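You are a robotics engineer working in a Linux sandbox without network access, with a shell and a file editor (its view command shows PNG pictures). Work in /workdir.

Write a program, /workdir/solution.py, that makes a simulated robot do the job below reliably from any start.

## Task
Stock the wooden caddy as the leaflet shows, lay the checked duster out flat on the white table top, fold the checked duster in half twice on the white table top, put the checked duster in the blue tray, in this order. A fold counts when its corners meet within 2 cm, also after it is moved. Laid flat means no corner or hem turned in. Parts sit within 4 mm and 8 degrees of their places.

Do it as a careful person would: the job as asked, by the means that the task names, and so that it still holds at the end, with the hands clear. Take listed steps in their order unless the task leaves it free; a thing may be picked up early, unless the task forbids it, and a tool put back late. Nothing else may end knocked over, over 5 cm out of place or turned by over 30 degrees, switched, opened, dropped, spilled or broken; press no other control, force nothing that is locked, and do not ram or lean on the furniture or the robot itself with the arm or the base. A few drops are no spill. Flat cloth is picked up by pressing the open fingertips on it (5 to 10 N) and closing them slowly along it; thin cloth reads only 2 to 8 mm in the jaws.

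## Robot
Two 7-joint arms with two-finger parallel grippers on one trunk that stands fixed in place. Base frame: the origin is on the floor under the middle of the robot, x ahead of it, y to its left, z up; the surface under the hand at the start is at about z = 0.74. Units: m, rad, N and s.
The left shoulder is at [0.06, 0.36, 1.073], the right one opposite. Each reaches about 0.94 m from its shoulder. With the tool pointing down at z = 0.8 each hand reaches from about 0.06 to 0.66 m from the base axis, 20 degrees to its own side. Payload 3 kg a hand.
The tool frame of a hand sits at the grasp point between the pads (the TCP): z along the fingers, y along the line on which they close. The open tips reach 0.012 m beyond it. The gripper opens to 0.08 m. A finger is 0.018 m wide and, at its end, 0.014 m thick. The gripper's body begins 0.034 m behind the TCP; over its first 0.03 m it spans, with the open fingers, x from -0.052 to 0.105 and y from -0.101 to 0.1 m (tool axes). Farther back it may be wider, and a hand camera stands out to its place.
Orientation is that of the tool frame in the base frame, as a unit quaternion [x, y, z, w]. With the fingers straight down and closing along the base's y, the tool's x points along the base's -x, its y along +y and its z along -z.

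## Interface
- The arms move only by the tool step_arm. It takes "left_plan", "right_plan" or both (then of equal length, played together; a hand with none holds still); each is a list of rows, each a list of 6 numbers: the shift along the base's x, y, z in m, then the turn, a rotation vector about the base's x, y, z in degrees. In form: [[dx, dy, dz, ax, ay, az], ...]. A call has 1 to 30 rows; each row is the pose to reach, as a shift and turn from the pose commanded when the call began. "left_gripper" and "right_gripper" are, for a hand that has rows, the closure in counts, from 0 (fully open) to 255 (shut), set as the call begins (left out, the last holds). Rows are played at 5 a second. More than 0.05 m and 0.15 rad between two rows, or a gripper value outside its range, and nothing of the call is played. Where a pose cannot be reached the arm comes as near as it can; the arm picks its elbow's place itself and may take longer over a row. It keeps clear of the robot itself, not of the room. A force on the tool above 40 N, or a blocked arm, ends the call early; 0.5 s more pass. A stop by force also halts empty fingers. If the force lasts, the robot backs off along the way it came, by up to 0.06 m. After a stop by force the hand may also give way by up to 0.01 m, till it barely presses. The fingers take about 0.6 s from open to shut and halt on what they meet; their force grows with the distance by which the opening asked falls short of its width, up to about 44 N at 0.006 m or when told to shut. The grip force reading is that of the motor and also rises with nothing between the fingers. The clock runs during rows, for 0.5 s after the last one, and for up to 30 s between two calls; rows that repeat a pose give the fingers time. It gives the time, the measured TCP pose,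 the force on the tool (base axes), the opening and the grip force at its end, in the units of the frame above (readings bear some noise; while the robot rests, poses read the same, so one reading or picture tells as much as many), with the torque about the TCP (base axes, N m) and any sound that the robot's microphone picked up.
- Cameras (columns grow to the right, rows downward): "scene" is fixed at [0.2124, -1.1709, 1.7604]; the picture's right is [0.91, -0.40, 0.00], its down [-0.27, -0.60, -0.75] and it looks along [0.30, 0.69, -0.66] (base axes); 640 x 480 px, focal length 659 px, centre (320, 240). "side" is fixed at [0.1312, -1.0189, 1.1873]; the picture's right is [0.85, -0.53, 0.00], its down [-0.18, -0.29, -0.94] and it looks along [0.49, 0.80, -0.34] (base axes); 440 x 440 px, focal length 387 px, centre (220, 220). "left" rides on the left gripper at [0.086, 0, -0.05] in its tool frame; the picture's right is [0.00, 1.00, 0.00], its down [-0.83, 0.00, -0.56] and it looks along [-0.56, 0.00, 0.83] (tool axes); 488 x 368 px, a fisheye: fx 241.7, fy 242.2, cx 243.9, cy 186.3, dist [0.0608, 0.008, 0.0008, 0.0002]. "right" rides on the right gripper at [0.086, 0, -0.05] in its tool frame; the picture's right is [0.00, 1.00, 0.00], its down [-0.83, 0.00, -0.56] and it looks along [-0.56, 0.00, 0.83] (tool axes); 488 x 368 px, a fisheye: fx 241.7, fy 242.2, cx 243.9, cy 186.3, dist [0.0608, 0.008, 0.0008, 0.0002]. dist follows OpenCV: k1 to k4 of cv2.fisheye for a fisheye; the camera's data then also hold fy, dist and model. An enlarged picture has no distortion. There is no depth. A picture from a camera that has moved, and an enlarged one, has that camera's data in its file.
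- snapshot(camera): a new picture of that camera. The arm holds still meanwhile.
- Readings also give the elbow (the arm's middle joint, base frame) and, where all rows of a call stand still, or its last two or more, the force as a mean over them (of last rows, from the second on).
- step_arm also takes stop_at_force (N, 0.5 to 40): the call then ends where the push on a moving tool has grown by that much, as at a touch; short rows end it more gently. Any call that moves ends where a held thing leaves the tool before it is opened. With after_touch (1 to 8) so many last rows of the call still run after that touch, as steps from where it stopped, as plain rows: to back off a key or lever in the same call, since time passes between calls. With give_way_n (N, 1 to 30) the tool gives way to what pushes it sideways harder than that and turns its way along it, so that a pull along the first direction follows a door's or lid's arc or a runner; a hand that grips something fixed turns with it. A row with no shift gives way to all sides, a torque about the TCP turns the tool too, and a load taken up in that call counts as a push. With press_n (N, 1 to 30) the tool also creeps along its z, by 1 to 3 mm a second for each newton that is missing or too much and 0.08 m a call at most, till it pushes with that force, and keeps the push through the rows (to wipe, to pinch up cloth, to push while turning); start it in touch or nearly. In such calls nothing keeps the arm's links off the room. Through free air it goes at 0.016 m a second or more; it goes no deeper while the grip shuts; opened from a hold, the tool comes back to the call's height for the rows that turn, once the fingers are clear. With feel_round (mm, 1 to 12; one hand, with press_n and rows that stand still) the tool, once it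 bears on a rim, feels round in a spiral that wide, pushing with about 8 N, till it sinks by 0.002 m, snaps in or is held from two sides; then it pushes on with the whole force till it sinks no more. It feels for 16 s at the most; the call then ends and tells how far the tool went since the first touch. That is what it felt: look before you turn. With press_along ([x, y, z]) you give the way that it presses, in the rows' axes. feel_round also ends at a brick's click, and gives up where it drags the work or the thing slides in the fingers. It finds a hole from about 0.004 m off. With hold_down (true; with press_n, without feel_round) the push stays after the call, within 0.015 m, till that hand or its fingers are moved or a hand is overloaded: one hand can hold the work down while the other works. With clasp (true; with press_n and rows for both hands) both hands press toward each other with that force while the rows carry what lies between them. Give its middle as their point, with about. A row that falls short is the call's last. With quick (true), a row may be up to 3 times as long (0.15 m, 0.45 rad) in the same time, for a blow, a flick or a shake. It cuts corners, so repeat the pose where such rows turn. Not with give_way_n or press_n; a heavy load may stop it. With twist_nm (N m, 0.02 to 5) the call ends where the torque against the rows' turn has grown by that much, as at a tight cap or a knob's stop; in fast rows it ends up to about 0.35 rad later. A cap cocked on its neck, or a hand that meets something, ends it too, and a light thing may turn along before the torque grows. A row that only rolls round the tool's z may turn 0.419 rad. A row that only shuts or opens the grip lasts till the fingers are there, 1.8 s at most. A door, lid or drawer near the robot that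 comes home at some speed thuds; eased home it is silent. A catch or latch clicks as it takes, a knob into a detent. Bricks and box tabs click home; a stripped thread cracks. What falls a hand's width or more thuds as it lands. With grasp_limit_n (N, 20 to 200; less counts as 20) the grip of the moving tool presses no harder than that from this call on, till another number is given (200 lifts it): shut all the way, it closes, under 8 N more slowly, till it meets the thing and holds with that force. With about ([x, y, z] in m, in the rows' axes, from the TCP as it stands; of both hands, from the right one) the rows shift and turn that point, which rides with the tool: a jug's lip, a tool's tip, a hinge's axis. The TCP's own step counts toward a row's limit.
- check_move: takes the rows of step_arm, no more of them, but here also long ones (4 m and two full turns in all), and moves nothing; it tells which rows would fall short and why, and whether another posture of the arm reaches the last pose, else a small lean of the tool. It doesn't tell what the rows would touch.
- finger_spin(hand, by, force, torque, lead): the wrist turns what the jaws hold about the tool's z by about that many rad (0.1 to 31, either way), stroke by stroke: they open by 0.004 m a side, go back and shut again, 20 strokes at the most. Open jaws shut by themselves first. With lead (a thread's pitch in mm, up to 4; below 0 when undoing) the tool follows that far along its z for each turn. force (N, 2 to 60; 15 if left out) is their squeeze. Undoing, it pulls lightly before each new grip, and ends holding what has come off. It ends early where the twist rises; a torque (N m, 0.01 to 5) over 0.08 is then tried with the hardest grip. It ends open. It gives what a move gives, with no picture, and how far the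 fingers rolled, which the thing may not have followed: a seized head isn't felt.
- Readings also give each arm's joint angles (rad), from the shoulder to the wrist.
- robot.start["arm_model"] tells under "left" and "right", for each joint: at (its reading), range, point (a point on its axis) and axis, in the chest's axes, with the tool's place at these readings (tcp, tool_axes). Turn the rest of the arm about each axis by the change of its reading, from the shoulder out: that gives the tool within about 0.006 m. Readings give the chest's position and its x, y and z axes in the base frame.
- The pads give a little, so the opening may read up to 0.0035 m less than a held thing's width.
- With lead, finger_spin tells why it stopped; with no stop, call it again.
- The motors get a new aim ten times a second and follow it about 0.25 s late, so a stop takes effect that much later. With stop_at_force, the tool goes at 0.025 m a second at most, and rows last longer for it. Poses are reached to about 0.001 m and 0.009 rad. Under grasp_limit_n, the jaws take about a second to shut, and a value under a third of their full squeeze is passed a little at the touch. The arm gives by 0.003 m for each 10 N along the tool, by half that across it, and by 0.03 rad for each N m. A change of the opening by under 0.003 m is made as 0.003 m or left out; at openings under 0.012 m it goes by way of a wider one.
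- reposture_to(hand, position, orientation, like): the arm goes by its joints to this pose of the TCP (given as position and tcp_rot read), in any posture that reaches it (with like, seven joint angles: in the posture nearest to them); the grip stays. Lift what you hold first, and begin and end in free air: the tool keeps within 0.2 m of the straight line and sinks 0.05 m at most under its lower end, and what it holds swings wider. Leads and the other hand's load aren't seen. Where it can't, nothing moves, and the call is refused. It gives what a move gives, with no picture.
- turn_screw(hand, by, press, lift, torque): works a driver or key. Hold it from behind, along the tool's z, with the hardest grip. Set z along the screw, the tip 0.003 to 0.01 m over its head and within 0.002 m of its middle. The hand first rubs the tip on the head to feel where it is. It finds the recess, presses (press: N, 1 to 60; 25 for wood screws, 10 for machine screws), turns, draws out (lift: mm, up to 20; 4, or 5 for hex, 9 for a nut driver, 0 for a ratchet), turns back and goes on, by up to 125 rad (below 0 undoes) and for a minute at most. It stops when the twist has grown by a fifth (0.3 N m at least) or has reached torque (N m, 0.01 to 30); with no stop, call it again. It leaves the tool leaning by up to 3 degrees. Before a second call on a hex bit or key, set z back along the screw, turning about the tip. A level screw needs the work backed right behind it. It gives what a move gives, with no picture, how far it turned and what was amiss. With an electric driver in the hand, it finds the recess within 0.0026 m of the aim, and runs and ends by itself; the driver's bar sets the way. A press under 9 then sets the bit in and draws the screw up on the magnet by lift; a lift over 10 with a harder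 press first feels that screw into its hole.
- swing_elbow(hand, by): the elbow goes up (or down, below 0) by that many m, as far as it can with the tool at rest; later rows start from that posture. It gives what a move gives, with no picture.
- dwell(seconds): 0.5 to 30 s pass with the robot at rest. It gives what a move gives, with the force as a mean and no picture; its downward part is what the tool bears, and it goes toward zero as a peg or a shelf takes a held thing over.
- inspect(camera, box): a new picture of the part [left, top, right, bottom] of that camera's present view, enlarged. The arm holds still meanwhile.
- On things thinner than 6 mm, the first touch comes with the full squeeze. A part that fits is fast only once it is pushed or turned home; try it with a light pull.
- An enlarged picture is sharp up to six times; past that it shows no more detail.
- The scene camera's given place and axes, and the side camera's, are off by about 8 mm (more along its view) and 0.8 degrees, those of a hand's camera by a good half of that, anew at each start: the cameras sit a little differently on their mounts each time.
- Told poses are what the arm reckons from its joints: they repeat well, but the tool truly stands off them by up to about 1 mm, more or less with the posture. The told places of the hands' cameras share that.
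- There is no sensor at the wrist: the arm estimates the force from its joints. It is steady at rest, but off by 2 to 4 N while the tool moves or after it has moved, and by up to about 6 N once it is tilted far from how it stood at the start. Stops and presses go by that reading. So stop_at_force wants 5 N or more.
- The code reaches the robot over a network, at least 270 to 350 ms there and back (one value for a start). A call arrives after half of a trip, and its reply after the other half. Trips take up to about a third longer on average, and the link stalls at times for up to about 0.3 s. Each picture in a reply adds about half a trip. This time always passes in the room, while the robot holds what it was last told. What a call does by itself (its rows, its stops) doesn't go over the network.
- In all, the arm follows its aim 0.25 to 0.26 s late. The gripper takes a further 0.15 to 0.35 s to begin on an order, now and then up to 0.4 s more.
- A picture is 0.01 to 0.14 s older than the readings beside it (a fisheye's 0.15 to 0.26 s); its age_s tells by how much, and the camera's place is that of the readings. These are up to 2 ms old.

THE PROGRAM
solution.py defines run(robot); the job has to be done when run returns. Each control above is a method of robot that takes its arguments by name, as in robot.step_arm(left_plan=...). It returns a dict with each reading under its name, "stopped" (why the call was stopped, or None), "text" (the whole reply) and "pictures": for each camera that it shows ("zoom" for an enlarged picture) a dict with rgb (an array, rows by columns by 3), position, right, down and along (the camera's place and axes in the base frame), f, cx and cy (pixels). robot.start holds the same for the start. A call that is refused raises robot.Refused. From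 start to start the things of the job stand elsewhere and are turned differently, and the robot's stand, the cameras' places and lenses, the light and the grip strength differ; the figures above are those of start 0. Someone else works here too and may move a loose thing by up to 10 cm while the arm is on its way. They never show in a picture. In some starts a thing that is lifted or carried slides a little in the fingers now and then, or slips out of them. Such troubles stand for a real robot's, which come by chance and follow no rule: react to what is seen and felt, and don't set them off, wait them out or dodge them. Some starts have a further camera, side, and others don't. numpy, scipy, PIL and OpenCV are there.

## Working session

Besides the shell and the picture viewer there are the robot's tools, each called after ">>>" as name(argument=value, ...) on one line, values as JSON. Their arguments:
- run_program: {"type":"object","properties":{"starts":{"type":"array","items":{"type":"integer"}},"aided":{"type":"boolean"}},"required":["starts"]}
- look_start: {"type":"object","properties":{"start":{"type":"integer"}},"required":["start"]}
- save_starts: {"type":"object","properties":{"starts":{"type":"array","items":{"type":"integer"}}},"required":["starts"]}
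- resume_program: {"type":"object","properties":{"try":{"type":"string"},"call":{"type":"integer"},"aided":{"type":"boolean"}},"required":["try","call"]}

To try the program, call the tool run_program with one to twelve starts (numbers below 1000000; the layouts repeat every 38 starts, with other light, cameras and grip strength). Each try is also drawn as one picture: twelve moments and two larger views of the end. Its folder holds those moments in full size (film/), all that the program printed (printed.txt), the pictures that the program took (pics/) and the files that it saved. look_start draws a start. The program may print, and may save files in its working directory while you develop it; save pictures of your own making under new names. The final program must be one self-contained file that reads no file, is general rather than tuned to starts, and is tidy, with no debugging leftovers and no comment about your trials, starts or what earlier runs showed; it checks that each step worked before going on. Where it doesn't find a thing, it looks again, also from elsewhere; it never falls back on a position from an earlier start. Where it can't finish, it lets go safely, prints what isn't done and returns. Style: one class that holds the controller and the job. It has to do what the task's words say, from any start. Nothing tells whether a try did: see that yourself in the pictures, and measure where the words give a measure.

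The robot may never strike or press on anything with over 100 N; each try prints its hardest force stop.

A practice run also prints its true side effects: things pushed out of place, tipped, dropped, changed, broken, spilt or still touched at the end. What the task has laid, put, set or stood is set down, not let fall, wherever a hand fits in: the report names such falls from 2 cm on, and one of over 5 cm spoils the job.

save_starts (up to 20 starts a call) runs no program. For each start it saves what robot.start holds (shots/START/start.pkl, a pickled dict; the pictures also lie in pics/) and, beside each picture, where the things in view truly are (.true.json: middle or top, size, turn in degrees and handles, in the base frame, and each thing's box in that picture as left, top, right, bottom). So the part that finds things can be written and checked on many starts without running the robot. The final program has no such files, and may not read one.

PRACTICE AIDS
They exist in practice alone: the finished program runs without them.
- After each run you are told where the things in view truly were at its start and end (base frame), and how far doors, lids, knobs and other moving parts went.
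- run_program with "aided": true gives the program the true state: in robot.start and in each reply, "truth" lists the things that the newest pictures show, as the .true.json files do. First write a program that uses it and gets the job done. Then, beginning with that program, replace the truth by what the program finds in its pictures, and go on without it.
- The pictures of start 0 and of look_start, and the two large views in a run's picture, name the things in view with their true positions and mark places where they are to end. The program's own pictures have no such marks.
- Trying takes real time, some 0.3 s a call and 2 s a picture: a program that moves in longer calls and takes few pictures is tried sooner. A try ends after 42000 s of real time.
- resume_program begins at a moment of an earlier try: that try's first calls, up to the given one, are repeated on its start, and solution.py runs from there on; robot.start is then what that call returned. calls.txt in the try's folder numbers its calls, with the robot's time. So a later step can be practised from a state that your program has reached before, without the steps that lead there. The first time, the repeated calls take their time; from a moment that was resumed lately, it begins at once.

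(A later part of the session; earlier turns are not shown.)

```bash
cd /workdir && cat src/c_control.py src/g_look.py
```

```text
class Job:
    """The controller of the two arms, and the job that it does.

    A step that cannot go on raises RuntimeError; its caller tries again or gives up.
    """

    def __init__(self, robot):
        self.robot = robot
        self.readings = dict(robot.start)
        self.arms = {hand: self.arm_model(hand) for hand in HANDS}
        self.aim = {hand: self.pose(hand) for hand in HANDS}
        self.mount = {hand: np.eye(4) for hand in HANDS}
        self.rest, self.gains, self.saved = {}, {}, {}
        self.table = self.tray = self.leaflet = self.caddy = self.duster = self.duster_view = None
        self.loose, self.seated, self.heap = [], [], []
        self.load = {hand: np.empty((0, 4)) for hand in HANDS}

    # ------------------------------------------------------------ readings and moves

    def pose(self, hand):
        """The measured pose of a hand."""
        return rigid(Rotation.from_quat(self.readings[hand + "_tcp_rot"]).as_matrix(),
                     self.readings[hand + "_position"])

    def joints(self, hand):
        """The measured joint angles of an arm."""
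        return np.array(self.readings[hand + "_joint angles"], float)

    def opening(self, hand):
        """The measured gap between a hand's pads."""
        return float(self.readings[hand + "_gripper_width"])

    def order(self, control, **arguments):
        """Call one of the robot's controls and keep its readings."""
        try:
            reply = getattr(self.robot, control)(**arguments)
        except self.robot.Refused as refusal:
            raise RuntimeError(f"{control} was refused: {refusal}") from refusal
        self.readings.update(reply)
        return reply

    def move(self, paths, step=0.04, settle=0, opening=None, **options):
        """Take hands along straight lines through their waypoints, in step.

        Returns whether a touch ended the move. Without options that ask for
        touch, a stop or a missed goal raises RuntimeError.
        """
        rows = subdivide({hand: np.array([[self.aim[hand], *path, *path[-1:] * settle]])
                          for hand, path in paths.items()}, step, 0.14)
        for first in range(1, next(iter(rows.values())).shape[1], 30):
            arguments = dict(options)
            for hand in paths:
                poses, start = rows[hand][0, first:first + 30], self.aim[hand]
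                arguments[hand + "_plan"] = np.hstack([poses[:, :3, 3] - start[:3, 3],
                                                       np.degrees(turn_between(start, poses))]).tolist()
                if opening is not None:
                    arguments[hand + "_gripper"] = int(round(255 * (1 - opening / FULL_OPEN)))
            reply = self.order("step_arm", **arguments)
            short = "out of reach" in reply["text"]
            for hand in paths:
                strayed = reply["stopped"] or short or "press_n" in options
                self.aim[hand] = self.pose(hand) if strayed else rows[hand][0, first:first + 30][-1]
            if short or (reply["stopped"] and not {"stop_at_force", "press_n"} & set(options)):
                raise RuntimeError(reply["stopped"] or "a pose was out of reach")
            if reply["stopped"]:
                return True
        return False

    def set_jaws(self, hands, opening, **options):
        """Open or shut the jaws of hands that stay where they are."""
        self.move({hand: [self.aim[hand]] for hand in hands}, opening=opening, **options)

    def route(self, hand, postures, goal):
        """The room on, and the stations of, an arm's best way to the joint angles goal from the arms' postures."""
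        start, other = postures[hand], postures[OTHER[hand]]
        if np.abs(goal - start).max() < 0.02:
            return 1.0, []
        ends = np.array([start, goal])
        routes = [[]]
        for rise in (0.07, 0.16):
            raised = np.array([shifted(pose, rise) for pose in self.flange(hand, ends)])
            above = self.solve(hand, ends, raised, 8)[0]
            routes += [[above[0]], [above[1]], [above[0], above[1]]]
        if hand in self.rest:
            routes += [[self.rest[hand]], [above[0], self.rest[hand], above[1]]]
        rooms = [self.route_room(hand, [start, *route, goal], other) for route in routes]
        chosen = next(route for route, room in zip(routes, rooms) if room >= min(0.025, max(rooms) - 0.002))
        return max(rooms) - min(0.002, self.route_room(hand, [start, start], other) - 0.002), [*chosen, goal]

    def travel(self, *orders):
        """Take the arms through free air by the first roomy one of orders, each a list of (hand, joint angles)."""
        best, most = None, 0.0
        for order in orders:
            postures, stations, least = {hand: self.joints(hand) for hand in HANDS}, [], 1.0
            for hand, goal in order:
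                room, route = self.route(hand, postures, goal)
                postures[hand], least = goal, min(least, room)
                stations += [(hand, posture) for posture in route]
            if least >= most:
                best, most = stations, least + 0.003
            if most > 0.02:
                break
        if best is None:
            raise RuntimeError("the arms have no free way")
        for hand, posture in best:
            self.reposture(hand, posture)

    def reposture(self, hand, posture):
        """Turn an arm's joints evenly to a posture, in two legs if the tool would swing wide."""
        joints = np.linspace(self.joints(hand), posture, 13)
        poses = self.flange(hand, joints)
        tips = poses[:, :3, 3]
        if (min(tips[[0, -1], 2]) - tips[:, 2].min() > 0.035
                or length(tips - np.linspace(tips[0], tips[-1], 13)).max() > 0.15):
            self.reposture(hand, joints[6])
        reply = self.order("reposture_to", hand=hand, position=tips[-1].tolist(), like=posture.tolist(),
                           orientation=Rotation.from_matrix(poses[-1, :3, :3]).as_quat().tolist())
        self.aim[hand] = self.pose(hand) if reply["stopped"] else poses[-1]
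        if reply["stopped"]:
            raise RuntimeError(reply["stopped"])

    def park(self, hand):
        """Draw an arm back to its own side, clear of the work."""
        if hand not in self.rest:
            shoulder, side = self.arms[hand]["points"][0, :2], SIDE[hand]
            choices = [(abs(swing - 0.6) + 4 * reach,
                        [tool_pose(at_height(shoulder + reach * heading(side * swing), TABLE_Z + 0.3), side * swing)])
                       for swing in np.arange(-0.6, 0.9, 0.15) for reach in (0.33, 0.39)]
            found = self.plan({hand: choices}, margin=0.04)
            if found is None:
                raise RuntimeError(f"the {hand} arm has no place to wait")
            self.rest[hand] = found[hand]["posture"]
        self.travel([(hand, self.rest[hand])])

    # ------------------------------------------------------------ arm model and planning

    def arm_model(self, hand):
        """The joints of an arm in the base frame, and balls that fill its links."""
        told = self.robot.start["arm_model"][hand]
        chest = rigid(np.transpose(self.robot.start["chest axes"]), self.robot.start["chest position"])
        points, axes = transform(chest, told["point"]), unit(np.array(told["axis"]) @ chest[:3, :3].T)
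        tool = chest @ rigid(Rotation.from_matrix(np.transpose(told["tool_axes"])).as_matrix(), told["tcp"])
        upper = unit(points[2] - points[1])
        fore = axes[4] * np.sign(axes[4] @ (points[4] - points[3]))
        inward, fingers = -SIDE[hand] * axes[5], tool[:3, 2]
        hub = tool[:3, 3] + fingers * ((points[5] - tool[:3, 3]) @ fingers)
        balls = [(2, points[1] + along * upper, 0.06) for along in (0.12, 0.22)]
        balls += [(3, points[3] + across * axes[3], 0.057) for across in (-0.06, 0.0, 0.06)]
        balls += [(4, points[4] - back * fore + across * inward, radius) for back, across, radius in (
            (0.29, 0.0, 0.06), (0.22, 0.0, 0.06), (0.17, 0.045, 0.05), (0.12, 0.075, 0.038),
            (0.07, 0.085, 0.038), (0.0, 0.08, 0.052), (0.0, 0.04, 0.05), (0.0, -0.005, 0.05))]
        balls += [(5, hub + along * fingers, 0.047) for along in (-0.035, 0.0, 0.04, 0.075)]
        low, high = np.transpose(told["range"])
        return {"zero": np.array(told["at"]), "low": low + 0.04, "high": high - 0.04, "points": points, "axes": axes,
                "tool": tool, "links": np.array([ball[0] for ball in balls]),
                "balls": np.array([[*ball[1], ball[2]] for ball in balls])}

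    @staticmethod
    def gripper_balls(opening):
        """Balls (x, y, z, radius in the tool frame) that fill the gripper; the fingers come first."""
        fingers = [(0.0, side * (opening / 2 + out), z, radius)
                   for out, z, radius in ((0.007, 0.004, 0.0085), (0.008, -0.008, 0.009),
                                          (0.013, -0.02, 0.01), (0.016, -0.032, 0.012)) for side in (-1, 1)]
        body = [(0.0, y, -0.057, 0.023) for y in np.linspace(-0.081, 0.081, 9)]
        body += [(0.0, y, -0.09, 0.026) for y in np.linspace(-0.078, 0.078, 5)]
        fittings = [(-0.034, 0.0, -0.064, 0.024), (0.089, 0.0, -0.067, 0.021), (0.056, 0.0, -0.087, 0.014),
                    (-0.048, 0.048, -0.135, 0.026), (-0.048, -0.048, -0.135, 0.026)]
        return np.array(fingers + body + fittings)

    def link_frames(self, hand, joints):
        """How each link has moved from the model's posture, for rows of joint angles."""
        arm = self.arms[hand]
        turns = (joints - arm["zero"])[..., None] * arm["axes"]
        frames = np.zeros((len(joints), 7, 4, 4))
        frames[..., :3, :3] = Rotation.from_rotvec(turns.reshape(-1, 3)).as_matrix().reshape(-1, 7, 3, 3)
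        frames[..., :3, 3] = arm["points"] - np.einsum("nkij,kj->nki", frames[..., :3, :3], arm["points"])
        frames[..., 3, 3] = 1
        for k in range(1, 7):
            frames[:, k] = frames[:, k - 1] @ frames[:, k]
        return frames

    def flange(self, hand, joints):
        """The tool poses for rows of joint angles."""
        return self.link_frames(hand, joints)[:, 6] @ self.arms[hand]["tool"]

    def body(self, hand, joints, opening, laden=False):
        """Centres (per row of joint angles) and radii of the balls of gripper, arm and, if laden, what it holds."""
        arm, gripper = self.arms[hand], self.gripper_balls(opening)
        gripper = np.vstack([gripper, self.load[hand]]) if laden else gripper
        centres = np.vstack([transform(arm["tool"], gripper[:, :3]), arm["balls"][:, :3]])
        frames = self.link_frames(hand, joints)[:, np.r_[np.full(len(gripper), 6), arm["links"]], :3]
        return (np.einsum("nkij,kj->nki", frames[..., :3], centres) + frames[..., 3],
                np.r_[gripper[:, 3], arm["balls"][:, 3]])

    def solve(self, hand, joints, goals, rounds):
        """Move rows of joint angles by the least change toward poses; also tells which get there."""
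        arm = self.arms[hand]
        for remaining in range(rounds, -1, -1):
            frames = self.link_frames(hand, joints)
            tools = frames[:, 6] @ arm["tool"]
            error = np.hstack([goals[:, :3, 3] - tools[:, :3, 3], 0.3 * turn_between(tools, goals)])
            if remaining == 0 or np.abs(error).max() < 1e-5:
                break
            axes = np.einsum("nkij,kj->nki", frames[..., :3, :3], arm["axes"])
            points = np.einsum("nkij,kj->nki", frames[..., :3, :3], arm["points"]) + frames[..., :3, 3]
            rates = np.concatenate([np.cross(axes, tools[:, None, :3, 3] - points), 0.3 * axes], 2)
            normal = rates.transpose(0, 2, 1) @ rates + 1e-4 * np.eye(6)
            change = (rates @ np.linalg.solve(normal, error[..., None]))[..., 0]
            change /= np.maximum(np.abs(change).max(1, keepdims=True) / 0.5, 1)
            joints = np.clip(joints + change, arm["low"], arm["high"])
        wrist = frames[:, 4, :3, :3] @ arm["points"][4] + frames[:, 4, :3, 3]
        return joints, (length(error) < 0.001) & (length(wrist - arm["points"][0]) < 0.711)

    def obstacles(self, without=None):
        """All that the arms must keep off but the table top; without is a part to leave out."""
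        found = [block([*to_base(self.table, way * (TABLE_HALF + WALL_GAP + 2)), self.table[2]], (2, 2), 3.0)
                 for way in np.eye(2)]
        if self.leaflet is None:
            found.append(block([*to_base(self.table, [0.22, 0]), self.table[2]], (0.12, TABLE_HALF[1]),
                               TABLE_Z + LEAFLET_HEIGHT))
        for share in np.linspace(0, 1, 8, endpoint=False) if self.leaflet is not None else ():
            front = share * LEAFLET_SETBACK
            found.append(block([*to_base(self.leaflet, [(front + LEAFLET_DEPTH) / 2, 0]), self.leaflet[2]],
                               ((LEAFLET_DEPTH - front) / 2, LEAFLET_HALF_WIDTH),
                               TABLE_Z + (share + 0.125) * LEAFLET_HEIGHT))
        for way in np.vstack([np.eye(2), -np.eye(2)]) if self.tray is not None else ():
            found.append(block([*to_base(self.tray, way * (TRAY_HALF - 0.002)), self.tray[2]],
                               np.where(way, 0.002, TRAY_HALF), TABLE_Z + TRAY_HEIGHT))
        return found + self.caddy_obstacles(without)

    def room(self, centres, radii, obstacles):
        """How far rows of balls keep from obstacles, from the robot's stand and, the fingers apart, from the table."""
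        tops = gap([block(self.table, TABLE_HALF, TABLE_Z), block((0, 0, 0), STAND_HALF, TABLE_Z + 0.01)], centres) - radii
        columns = [block([*arm["points"][0, :2], 0], (0, 0), arm["points"][0, 2] - 0.1, COLUMN_RADIUS)
                   for arm in self.arms.values()]
        return np.minimum((gap([*obstacles, *columns], centres) - radii).min(-1), tops[..., 8:].min(-1))

    @staticmethod
    def room_between(first, second):
        """How far two arms, each given as centres and radii, keep apart beyond what the robot demands."""
        distance = length(first[0][..., :, None, :] - second[0][..., None, :, :])
        return (distance - first[1][:, None] - second[1]).min((-1, -2)) - 0.025

    def route_room(self, hand, postures, other):
        """The least room on an arm's way by the joints through postures, the other arm being in a posture."""
        joints = np.vstack([np.linspace(start, end, 24) for start, end in zip(postures, postures[1:])])
        centres, radii = body = self.body(hand, joints, self.opening(hand), laden=True)
        return min(self.room(*body, self.obstacles()).min(), (centres[..., 2] - radii).min() - TABLE_Z,
                   self.room_between(body, self.body(OTHER[hand], other[None], FULL_OPEN)).min())

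    def trace(self, hand, paths, elbows):
        """The joint angles along finely cut paths, and which of the paths the arm can follow."""
        side, first = SIDE[hand], paths[:, 0]
        toward = bearing(first[:, :2, 3] - 0.2 * first[:, :2, 2] - self.arms[hand]["points"][0, :2])
        roll = side * (bearing(first[:, :2, 1] - leftward(first[:, :2, 0])) - np.pi / 2 - toward)
        middle = (self.arms[hand]["low"][6] + self.arms[hand]["high"][6]) / 2
        joints = np.tile([0.0, 0.4, 0.0, 1.9, 0.0, 0.9, 0.0], (len(paths), 1))
        joints[:, 0], joints[:, 2] = -side * toward - 0.8 * elbows, elbows
        joints[:, 6] = middle + wrap(roll - middle)
        joints, able = self.solve(hand, joints, first, 14)
        course = np.repeat(joints[:, None], paths.shape[1], 1)
        for k in range(1, paths.shape[1]):
            live = np.flatnonzero(able)
            if len(live):
                course[live, k], able[live] = self.solve(hand, course[live, k - 1], paths[live, k], 3)
        return course, able

    def plan(self, choices, opening=FULL_OPEN, margin=0.01, obstacles=None):
        """The cheapest of each hand's (cost, waypoints) choices that the arms can follow together.

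        Gives, per hand, the choice's index, path, cost and starting posture, or None.
        """
        obstacles = self.obstacles() if obstacles is None else obstacles
        fine = subdivide({hand: np.array([path for _, path in options]) for hand, options in choices.items()},
                         0.06, 0.35)
        ranked = {}
        for hand, options in choices.items():
            index, elbows = np.tile(np.arange(len(options)), 3), np.repeat([0.0, -0.7, 0.7], len(options))
            course, able = self.trace(hand, fine[hand][index], elbows)
            if not able.any():
                return None
            course, index, elbows = course[able], index[able], elbows[able]
            centres, radii = self.body(hand, course.reshape(-1, 7), opening)
            centres = centres.reshape(*course.shape[:2], -1, 3)
            room = self.room(centres, radii, obstacles).min(1)
            cost = (np.array([options[i][0] for i in index]) + 0.2 * np.abs(elbows)
                    + 40 * np.maximum(margin + 0.012 - room, 0) + 0.02 * length(course[:, 0] - self.joints(hand)))
            ranked[hand] = [{"index": index[i], "path": options[index[i]][1], "cost": cost[i],
                             "posture": course[i, 0], "body": (centres[i], radii)}
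                            for i in np.argsort(cost) if room[i] >= margin][:40]
        for picks in sorted(itertools.product(*ranked.values()), key=lambda ps: sum(p["cost"] for p in ps)):
            bodies = [pick["body"] for pick in picks]
            idle = OTHER[next(iter(choices))]
            if len(picks) == 1:
                bodies.append(self.body(idle, self.rest.get(idle, self.joints(idle))[None], FULL_OPEN))
            if self.room_between(*[(c[:1], r) for c, r in bodies]).min() > 0.005 \
                    and self.room_between(*bodies).min() > 0.005:
                return dict(zip(choices, picks))
        return None

    @staticmethod
    def cost_of(plan):
        """What a plan costs in all."""
        return sum(way["cost"] for way in plan.values())

    def cheapest(self, plans):
        """The cheapest of plans, of which some may be None."""
        best = min(filter(None, plans), key=self.cost_of, default=None)
        if best is None:
            raise RuntimeError("no hand can get there")
        return best

    def take_up(self, plan):
        """Bring the arms to the start of a plan; an arm that has no part in it waits aside."""
        for hand in HANDS:
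            if hand not in plan:
                self.park(hand)
        orders = list(itertools.permutations([(hand, way["posture"]) for hand, way in plan.items()]))
        self.travel(*orders, *([(order[-1][0], self.rest[order[-1][0]]), *order] for order in orders))


    # ------------------------------------------------------------ seeing the duster

    def duster_outline(self, views):
        """The duster's outline (anticlockwise, a point every 2 mm) in views, and whether they show it all round."""
        raster = level_grid(self.table, 0.8, 0.002, TABLE_Z + 0.002)
        layers = []
        for view in views:
            caddy = covered(view, [hull_of_block(block(self.caddy, BOARD_HALF, POST_Z))])
            layer = sample(view, raster, np.where(caddy | self.on_leaflet(view), np.float32("nan"), redness(view["image"])))
            layer[unit(view["frame"][:3, 3] - raster)[..., 2] < 0.55] = np.nan
            layers.append(layer - np.nanpercentile(layer[within(self.table, TABLE_HALF, raster) & (layer > -0.1)], 35))
        red = np.fmin.reduce(layers)
        checks = cv2.morphologyEx(np.uint8(red > 0.09), cv2.MORPH_OPEN, disc(1))
        border = largest_patch(checks, 12)
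        if len(border[0]) < 130:
            return None, False
        return evenly(raster[border][:, :2], 0.002), not ndimage.maximum_filter(np.isnan(red), 9)[border].any()

    @staticmethod
    def sharpen(view, outline):
        """An outline drawn anew from an enlarged view, in which even the cream checks are warmer than the table."""
        raster = level_grid(outline.mean(0), 0.36, 0.0015, TABLE_Z + 0.002)
        red, green, blue = np.moveaxis(np.log(sample(view, raster, cv2.GaussianBlur(view["image"], (0, 0), 1.2)) + 8), -1, 0)
        inside = cv2.fillPoly(np.zeros(red.shape, np.uint8), [np.int32((outline - raster[0, 0, :2]) / 0.0015)], 1)
        near, tones = cv2.dilate(inside, disc(13)) > 0, np.nan_to_num(np.dstack([red - blue, -green]))
        tones -= np.median(tones[~near & (red > 4.4)], 0)
        bare = np.float32(~near & (np.abs(tones) < [0.08, 0.4]).all(-1))[..., None].repeat(2, -1)
        tones -= cv2.GaussianBlur(tones * bare, (0, 0), 12) / (cv2.GaussianBlur(bare, (0, 0), 12) + 1e-3)
        warmth, shade = np.moveaxis(tones, -1, 0)
        warm = warmth > np.maximum(0.3 * cv2.dilate(warmth, disc(3)), np.maximum(0.35 * shade, 0.035))
        cloth = cv2.morphologyEx(np.uint8(np.where(np.isnan(red), inside, near & warm)), cv2.MORPH_OPEN, disc(1))
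        return evenly(raster[largest_patch(cloth, 8)][:, :2], 0.002)

    def see_duster(self):
        """The duster's outline, seen from above where it last lay or, failing that, sought over the whole table."""
        views, outline = [], None
        for turn in (0.0, -0.6, 0.6, -1.2):
            view = self.look_at(self.duster, 0.46, slant=0.15, yaw=self.table[2] + turn)
            views += [] if view is None else [view]
            outline, whole = self.duster_outline(views) if views else (None, False)
            if outline is None:
                outline, whole = self.duster_outline(self.survey(0.05 * turn))[0], False
            if outline is not None:
                self.duster = (outline.min(0) + outline.max(0)) / 2
            if whole:
                views = [self.enlarge(view, at_height(self.duster, TABLE_Z), length(outline - self.duster).max() + 0.02)]
                outline = self.sharpen(views[0], outline)
                break
        if outline is None:
            raise RuntimeError("the duster was not found")
        self.note_duster(views, outline)
        self.duster_view = views[-1]
        return outline
```

```bash
cd /workdir && cat src/h_cloth.py src/i_flat.py
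```

```text
    # ------------------------------------------------------------ handling cloth

    def free_room(self, points, overhang=0.0):
        """How far points lie from the things on the table and from its edge, which they may pass by overhang."""
        raster = level_grid(self.table, 0.85, 0.005, TABLE_Z)[..., :2]
        things = [block(self.tray, TRAY_HALF, TABLE_Z), *self.obstacles()]
        room = np.min([(TABLE_HALF + overhang - np.abs(to_local(self.table, raster))).min(-1),
                       *(side_gap(thing, raster) for thing in things)], 0)
        cells = np.moveaxis((points - raster[0, 0]) / 0.005, -1, 0)[::-1]
        return ndimage.map_coordinates(room, cells, order=1, cval=-1)

    def work_spot(self):
        """The middle of the room for the duster: before the robot, but well off the caddy."""
        along = min(to_local(self.table, [0.55, 0.0])[1], to_local(self.table, self.caddy)[1] - 0.42)
        return to_base(self.table, [-0.18, along])

    def reaching(self, hand, position, yaw, lean):
        """A tool pose that leans toward yaw by lean, tilted outward as far as the arm needs to reach it."""
        shoulder = self.arms[hand]["points"][0]
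        for tilt in np.arange(0.0, 0.9, 0.06):
            pose = tool_pose(position, yaw, lean * heading(yaw) + tilt * unit(position[:2] - shoulder[:2]))
            hub, fingers = transform(pose, [0, 0, -0.207]) - shoulder, pose[:3, 2]
            if length(hub - 0.088 * unit(hub - fingers * (hub @ fingers))) < 0.695:
                break
        return pose

    def plan_pinches(self, tracks, opening, flips=(0.0, np.pi)):
        """Plan for hands to come down on the first place of their tracks, follow them and rise from the last.

        A track's rows are x, y, yaw and z; the jaws close across the yaw.
        """
        choices = {}
        for hand, track in tracks.items():
            choices[hand] = []
            for flip, lean in grid(flips, [0.0, 0.2, -0.2, 0.4, -0.4, 0.6]):
                path = [self.reaching(hand, row[[0, 1, 3]], row[2] + flip, lean) for row in track]
                choices[hand].append((2 * abs(lean) + 20 * abs(path[0][2, 1]) + abs(np.sin(flip)),
                                      [shifted(path[0], HOVER), *path, shifted(path[-1], HOVER)]))
        return self.plan(choices, opening, 0.005)

    def follow(self, plan, first, last, step, **options):
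        """Take the hands through a stretch of their planned paths."""
        return self.move({hand: way["path"][first:last] for hand, way in plan.items()}, step, **options)

    def nudge(self, shifts, step=0.01, **options):
        """Shift hands, each by its own level vector and, if a third number is given, upward."""
        return self.move({hand: [shifted(self.aim[hand], sum(shift[2:]), shift)] for hand, shift in shifts.items()},
                         step, **options)

    def bear_down(self, hands, press, opening=None, shifts=None):
        """Press the fingertips on the cloth, slide them by shifts and work the jaws along it. The push stays."""
        push = {"press_n": press, "press_along": [0, 0, -1]}
        self.nudge(dict.fromkeys(hands, (0, 0)), settle=4, **push)
        if shifts is not None:
            self.nudge(shifts, **push)
        if opening is not None:
            self.set_jaws(hands, opening, grasp_limit_n=200, **push)
        self.note_action()

    def ease_off(self, hands, press):
        """Take the push off the fingertips."""
        self.nudge(dict.fromkeys(hands, (0, 0, 0.005 + GIVE * press)), 0.02, settle=2)
        self.aim.update({hand: self.pose(hand) for hand in hands})

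    def come_down(self, plan, opening):
        """Bring the open fingers down to the first place of a plan."""
        self.take_up(plan)
        self.move({hand: [way["path"][0], *(shifted(way["path"][1], up) for up in (0.014, 0.005, 0.0))]
                   for hand, way in plan.items()}, 0.025, opening=opening)

    def pinch(self, plan, opening, press, shifts=None):
        """Pinch up cloth where a plan comes down."""
        self.come_down(plan, opening)
        self.bear_down(plan, press, 0.0, shifts)
        self.ease_off(plan, press)
        self.check_hold(plan)

    def check_hold(self, hands):
        """Make sure that hands have cloth in their jaws."""
        if min(map(self.opening, hands)) < THINNEST:
            raise RuntimeError("it is not in the fingers")

    def unpinch(self, hands, opening, press):
        """Spread a pinch out again on what lies under it, and rise."""
        self.bear_down(hands, press, opening)
        self.ease_off(hands, press)
        self.withdraw(hands)

    def withdraw(self, hands):
        """Raise hands off the cloth, and a little apart if they are two."""
        middle = np.mean([self.aim[hand][:2, 3] for hand in hands], 0)
        self.move({hand: [shifted(self.aim[hand], 0.7 * HOVER),
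                          shifted(self.aim[hand], HOVER, 0.025 * unit(self.aim[hand][:2, 3] - middle))] for hand in hands}, 0.025)

    def let_go(self, hands, opening):
        """Open the jaws and rise."""
        self.set_jaws(hands, opening)
        self.move({hand: [shifted(self.aim[hand], HOVER)] for hand in hands}, 0.025)

    def put_down(self):
        """After a mishap, bring what the hands still hold well over the table, lower it and let go."""
        hands = [hand for hand in HANDS if self.opening(hand) < 0.02 or self.aim[hand][2, 3] < CARRY_Z]
        if any(THINNEST < self.opening(hand) < 0.02 for hand in hands):
            spots = np.array([self.aim[hand][:3, 3] for hand in hands])
            inward = max(0.2 - TABLE_HALF[0] - to_local(self.table, spots)[:, 0].max(), 0) * heading(self.table[2])
            low = PINCH_Z + 0.03 if self.free_room(spots[:, :2] + inward, 0.2).min() > 0.1 else CARRY_Z
            sink = max(spots[:, 2].min() - low, -0.01)
            with suppress(RuntimeError):
                self.move({hand: [shifted(self.aim[hand], 0.01), *(shifted(self.aim[hand], up, inward) for up in (0.01, -sink))]
                           for hand in hands}, 0.025)
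        for hand in hands:
            with suppress(RuntimeError):
                self.let_go([hand], TIP_SPAN)

    @staticmethod
    def lay_track(hold, end, hang, over_edge, low):
        """Rows of x, y, yaw and z along which cloth that hangs at hold is drawn out flat to end.

        Either its tail is set on the table, or all of it is lowered before the table and drawn up over the edge.
        """
        if over_edge:
            edge = hang + EDGE_GAP
            slope = [(edge + 0.05, hang), (edge + 0.05, low + 0.02), (edge, low), (0.0, low)]
        else:
            slope = [(hang + DRAG, hang - 0.015), (0.42 * hang + DRAG, 0.68 * hang),
                     (0.1 * hang + 0.65 * DRAG, 0.3 * hang), (0.0, low)]
        aloft = np.linspace(hold, to_base(end, [-slope[0][0], 0.0, end[2]]), 4)
        return np.array([*([*place, PINCH_Z + hang + 0.015] for place in aloft),
                         *([*to_base(end, [-back, 0.0, end[2]]), PINCH_Z + up] for back, up in slope)])

    def lay_ends(self, grip, hang, width, over_edge):
        """The places to which a grip may draw cloth, and how ill each suits for room and reach."""
        along = np.arange(-0.6, 0.6, 0.02)
        if over_edge:
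            ends = self.on_table([hang + EDGE_GAP - TABLE_HALF[0]], along, [0.0])
        else:
            ends = self.on_table(np.arange(-0.31, 0.2, 0.02), along, np.radians(np.arange(-180, 180, 10)))
        room = self.free_room(to_base(ends[:, None], grid(np.linspace(-hang - DRAG, 0.03, 8),
                                                          np.linspace(-0.5, 0.5, 7) * width))).reshape(-1, 8, 7)
        costs = 2 * np.exp(-room[:, 2:].min((1, 2)) / 0.025) + (0 if over_edge else np.exp(-room.min((1, 2)) / 0.03))
        costs += 3 * length(to_base(ends, [-0.45 * hang, 0.0]) - self.work_spot())
        for hand, pinch in grip.items():
            for back, easy in ((0.0, 0.68), (hang, 0.67)):
                reach = length(to_base(ends, pinch[:2] - [back, 0]) - self.arms[hand]["points"][0, :2])
                costs += 40 * np.maximum(reach - easy, 0.38 - reach).clip(0) ** 2
        return ends, costs

    def plan_lay(self, grips, hang, width, ways, opening, flips=(0.0, np.pi), low=0.06):
        """Plan to lift cloth and draw it out flat where there is most room. Gives the plan and where it ends.

        grips are the (cost, hold, grip) to choose from: the hold (x, y, yaw, z) faces the way the cloth is to be
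        drawn, and the grip gives each hand's pinch (x, y, yaw) in its frame. ways are the values of over_edge.
        """
        options = []
        for (cost, hold, grip), over_edge in itertools.product(grips, ways):
            start = self.plan_pinches(tracks_of(grip, hold[None]), opening, flips)
            if start is None:
                continue
            ends, costs = self.lay_ends(grip, hang, width, over_edge)
            facing = bearing(grip["left"][:2]) - np.pi / 2 if len(grip) == 2 else -hold[2]
            turns = wrap(ends[:, 2] + facing) - wrap(hold[2] + facing)
            costs += cost + ways.index(over_edge) + 0.15 * np.abs(turns) + sum(way["cost"] for way in start.values())
            costs += (len(grip) - 1) * 2 * np.maximum(np.abs(wrap(ends[:, 2] + facing)) - 1.0, 0) ** 2
            for _ in range(6):
                best = costs.argmin()
                options.append((costs[best], hold, grip, np.array([*ends[best, :2], hold[2] + turns[best]]), over_edge))
                costs[length(ends[:, :2] - ends[best, :2]) + 0.15 * np.abs(turns - turns[best]) < 0.05] = np.inf
        for cost, hold, grip, end, over_edge in sorted(options, key=lambda option: option[0]):
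            rows = np.vstack([hold, self.lay_track(hold[:3], end, hang, over_edge, low)])
            plan = cost < 25 and self.plan_pinches(tracks_of(grip, rows), opening, flips)
            if plan:
                print("  lay", round(cost, 2), *grip, end, over_edge, round(self.cost_of(plan), 1))
                return plan, end
        raise RuntimeError("the hands cannot lay it out")

    # ------------------------------------------------------------ laying the duster flat

    def trail(self, tips):
        """Lift the duster by one tip, so that it untwists, and trail it out on the table. Gives where the tip lies."""
        tips = tips[np.argsort(tips[:, 3] - 10 * length(tips[:, :2] - self.duster))[:3]]
        grips = [(0.7 * rank, np.array([*to_base(tip[:3], [-0.04, 0.0, tip[2]]), PINCH_Z + 0.01]), {hand: np.zeros(3)})
                 for rank, tip in enumerate(tips) for hand in HANDS]
        plan, end = self.plan_lay(grips, LONGEST_HANG, 0.14, [False], TIP_SPAN)
        self.pinch(plan, TIP_SPAN, 8)
        self.follow(plan, 2, 6, 0.03, settle=6)
        self.follow(plan, 6, -1, 0.025)
        self.duster = to_base(end, [-0.2, 0.0])
        self.let_go(plan, TIP_SPAN)
        return end[:2]

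    def plan_stretch(self, pair, by_hem):
        """Plan to pinch two tips, the first with the left hand, lift them side by side and draw them apart."""
        pinches = np.array([tip_pinch(*pair, by_hem), tip_pinch(*pair[::-1], by_hem)])
        across = pinches[0, :2] - pinches[1, :2]
        hold, aloft = np.array([*pinches[:, :2].mean(0), bearing(-leftward(across))]), np.array([*self.work_spot(), 0.0])
        slack = length(across) / 2 - 0.02
        tracks = {}
        for hand, pinch in zip(HANDS, pinches):
            outward = SIDE[hand] * np.pi / 2
            askew, rows = wrap(pinch[2] - hold[2] - outward), []
            for half, left_over, share, up in ((slack + 0.02, 1, 0, 0.008), (slack, 1, 0, 0.03), (slack, 0, 0, 0.25),
                                               (slack, 0, 0.5, 0.4), (slack, 0, 1, 0.4), (0.25, 0, 1, 0.4)):
                place = hold + share * (aloft - hold)
                rows.append([*to_base(place, half * heading(outward)),
                             place[2] + outward + left_over * askew + pinch[3], PINCH_Z + up])
            tracks[hand] = np.array(rows)
        return self.plan_pinches(tracks, TIP_SPAN) if abs(hold[2]) < 2.0 else None

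    def spread(self, pair, plan):
        """Pinch two tips as planned, pull the duster taut between them and draw it out. Gives where they lie."""
        across = unit(pair[0, :2] - pair[1, :2])
        self.pinch(plan, TIP_SPAN, 8, {hand: -0.015 * SIDE[hand] * across for hand in HANDS})
        self.follow(plan, 2, 6, 0.03, settle=2)
        self.follow(plan, 6, 7, 0.0065, stop_at_force=5)
        self.check_hold(HANDS)
        self.nudge({hand: (0.0, -0.006 * SIDE[hand]) for hand in HANDS})
        left, right = (self.aim[hand][:3, 3] for hand in HANDS)
        span, forward = length(left - right), -leftward(across) @ heading(pair[:, 2]).sum(0)
        hang = np.interp(span, [0.22, 0.26, 0.34, 0.38], [0.39, 0.3, 0.3, 0.25])
        print("  taut %.3f" % span, hang, round(forward, 1))
        self.note_hang()
        grips = []
        for way in (1.0, -1.0):
            hold = np.array([*(left + right)[:2] / 2, np.arccos(way), left[2]])
            grip = {hand: np.array([0.0, way * SIDE[hand] * span / 2, bearing(-leftward(self.aim[hand][:2, 1])) - hold[2]])
                    for hand in HANDS}
            grips.append((12 * max(-way * forward - 0.4, 0), hold, grip))
        plan, end = self.plan_lay(grips, hang, span + 0.12, [True, False], 0.0, [0.0])
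        self.follow(plan, 1, 6, 0.03, settle=3)
        self.follow(plan, 6, -1, 0.02)
        self.duster = to_base(end, [-hang / 2, 0.0])
        self.nudge({hand: (0, 0, PINCH_Z + 0.008 - self.aim[hand][2, 3]) for hand in HANDS}, 0.015)
        self.unpinch(HANDS, TIP_SPAN, 7)
        return [self.aim[hand][:2, 3] for hand in HANDS]

    def open_up(self, outline, handled):
        """Lift the duster and lay it down more open. handled lists the spots last held, each with its credit.

        Best are the two ends of a long hem. A tip that hung free is a corner of the duster; one that was held is
        less to be trusted. Gives the new list.
        """
        tips = tips_of(outline)
        credits = np.clip((2.5 - tips[:, 3]) / 0.8, 0, 1)
        for spot, credit in handled:
            credits[length(tips[:, :2] - spot) < 0.08] *= credit
        print("  tips", np.c_[tips[:, :2], credits].round(2).tolist())

        def merit(pair):
            line = np.linspace(*tips[pair, :2], 20)
            bare = np.mean(length(line[:, None] - outline).min(1) < 0.015)
            fit = np.interp(length(line[0] - line[-1]), [0.18, 0.3, 0.36, 0.425, 0.45], [-0.5, 0.45, 1.0, 1.0, 0.1])
            return credits[pair].sum() + fit * (0.8 + 0.6 * bare * credits[pair].max())

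        best, most = None, 0.3
        if length(outline[::4, None] - outline[::4]).max() > 0.38:
            for pair in sorted(map(list, itertools.permutations(range(len(tips)), 2)), key=merit, reverse=True):
                for by_hem, worth in ((True, merit(pair)), (False, merit(pair) - 0.2)):
                    plan = worth > most + 0.05 and self.plan_stretch(tips[pair], by_hem)
                    if plan and worth - 0.12 * self.cost_of(plan) > most:
                        best, most = (pair, plan), worth - 0.12 * self.cost_of(plan)
                        print("  pair", pair, by_hem, round(worth, 2), round(most, 2))
        if best is None:
            return [(self.trail(tips), 0.6)]
        return list(zip(self.spread(tips[best[0]], best[1]), 0.7 * credits[best[0]]))

    def sliding_room(self, corners, way):
        """How far, up to 0.2 m, the open duster can slide a way."""
        steps = np.linspace(0, 0.2, 41)
        room = self.free_room(along_sides(corners) + steps[:, None, None] * way, OVERHANG).min(1)
        return steps[np.cumprod(room >= min(room[0], 0.018) - 0.003).sum() - 1]

    def slide(self, corners, way, far):
        """Press on the open duster behind its leading hem and slide it along its weave. Gives the shift."""
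        shift, middle = min(far, self.sliding_room(corners, way)) * way, corners.mean(0)
        spot = middle + (((corners - middle) @ way).max() - 0.07) * way
        track = np.array([[*point, bearing(way), PINCH_Z + 0.008] for point in (spot, spot + shift)])
        plan = self.cheapest(self.plan_pinches({hand: track}, FULL_OPEN, np.arange(4) * np.pi / 2) for hand in HANDS)
        self.come_down(plan, FULL_OPEN)
        self.bear_down(plan, 7, shifts=dict.fromkeys(plan, shift))
        self.duster = middle + shift
        self.ease_off(plan, 7)
        self.withdraw(plan)
        print("  slid", shift)
        return shift

    def pull_out(self, corners, lack):
        """Slide the duster away from where it is turned under by lack, so that the table draws that out."""
        ways = unit(corners - np.roll(corners, 1, 0))
        way = ways[np.argmax(ways @ lack * (2 - np.abs(ways @ heading(self.table[2]))))]
        far = 2 * length(lack) + 0.06
        back = far - self.sliding_room(corners, way)
        shift = self.slide(corners, -way, min(back, 0.08)) if back > 0.03 else 0.0
        return shift + self.slide(corners + shift, way, far)

    def homeward(self, corners):
        """The way along its weave, and how far, to slide the open duster to where it is best worked on."""
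        local = to_local(self.table, corners)
        off = np.array([0.03 - TABLE_HALF[0] - local[:, 0].min(), to_local(self.table, self.work_spot())[1] - local[:, 1].mean()])
        ways = unit(corners - np.roll(corners, 1, 0))
        along = ways @ to_base([0, 0, self.table[2]], off * (np.abs(off) > [0.025, 0.07]))
        return ways[along.argmax()], along.max()

    def lay_flat(self):
        """Open the duster up till it lies flat, with room about it. Gives its corners."""
        handled, slides = [], 0
        for _ in range(30):
            outline = self.see_duster()
            corners = to_base(sheet_fit(outline, DUSTER_HALF), rectangle(DUSTER_HALF))
            lack, flat, (way, far) = max(shortfall(outline, corners), key=length), lies_flat(outline, 0.006 + 0.002 * min(slides, 3)), self.homeward(corners)
            slides = slides + 1 if length(lack) < 0.075 else np.inf
            print("  flat", flat, lack, far)
            try:
                if not flat and slides <= 3:
                    shift = self.pull_out(corners, lack)
                elif far > 0.02 and slides <= 5:
                    shift = self.slide(corners, way, far)
                elif flat:
                    return corners_of(outline, DUSTER_HALF)
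                else:
                    handled, slides, shift = self.open_up(outline, handled), 0, 0.0
                handled = [(spot + shift, credit) for spot, credit in handled]
            except RuntimeError as trouble:
                print(f"Trouble in laying the duster out: {trouble}")
                handled += [(self.aim[hand][:2, 3], 0.6) for hand in HANDS if self.opening(hand) < THINNEST]
                self.put_down()
        raise RuntimeError("it would not lie flat")
```

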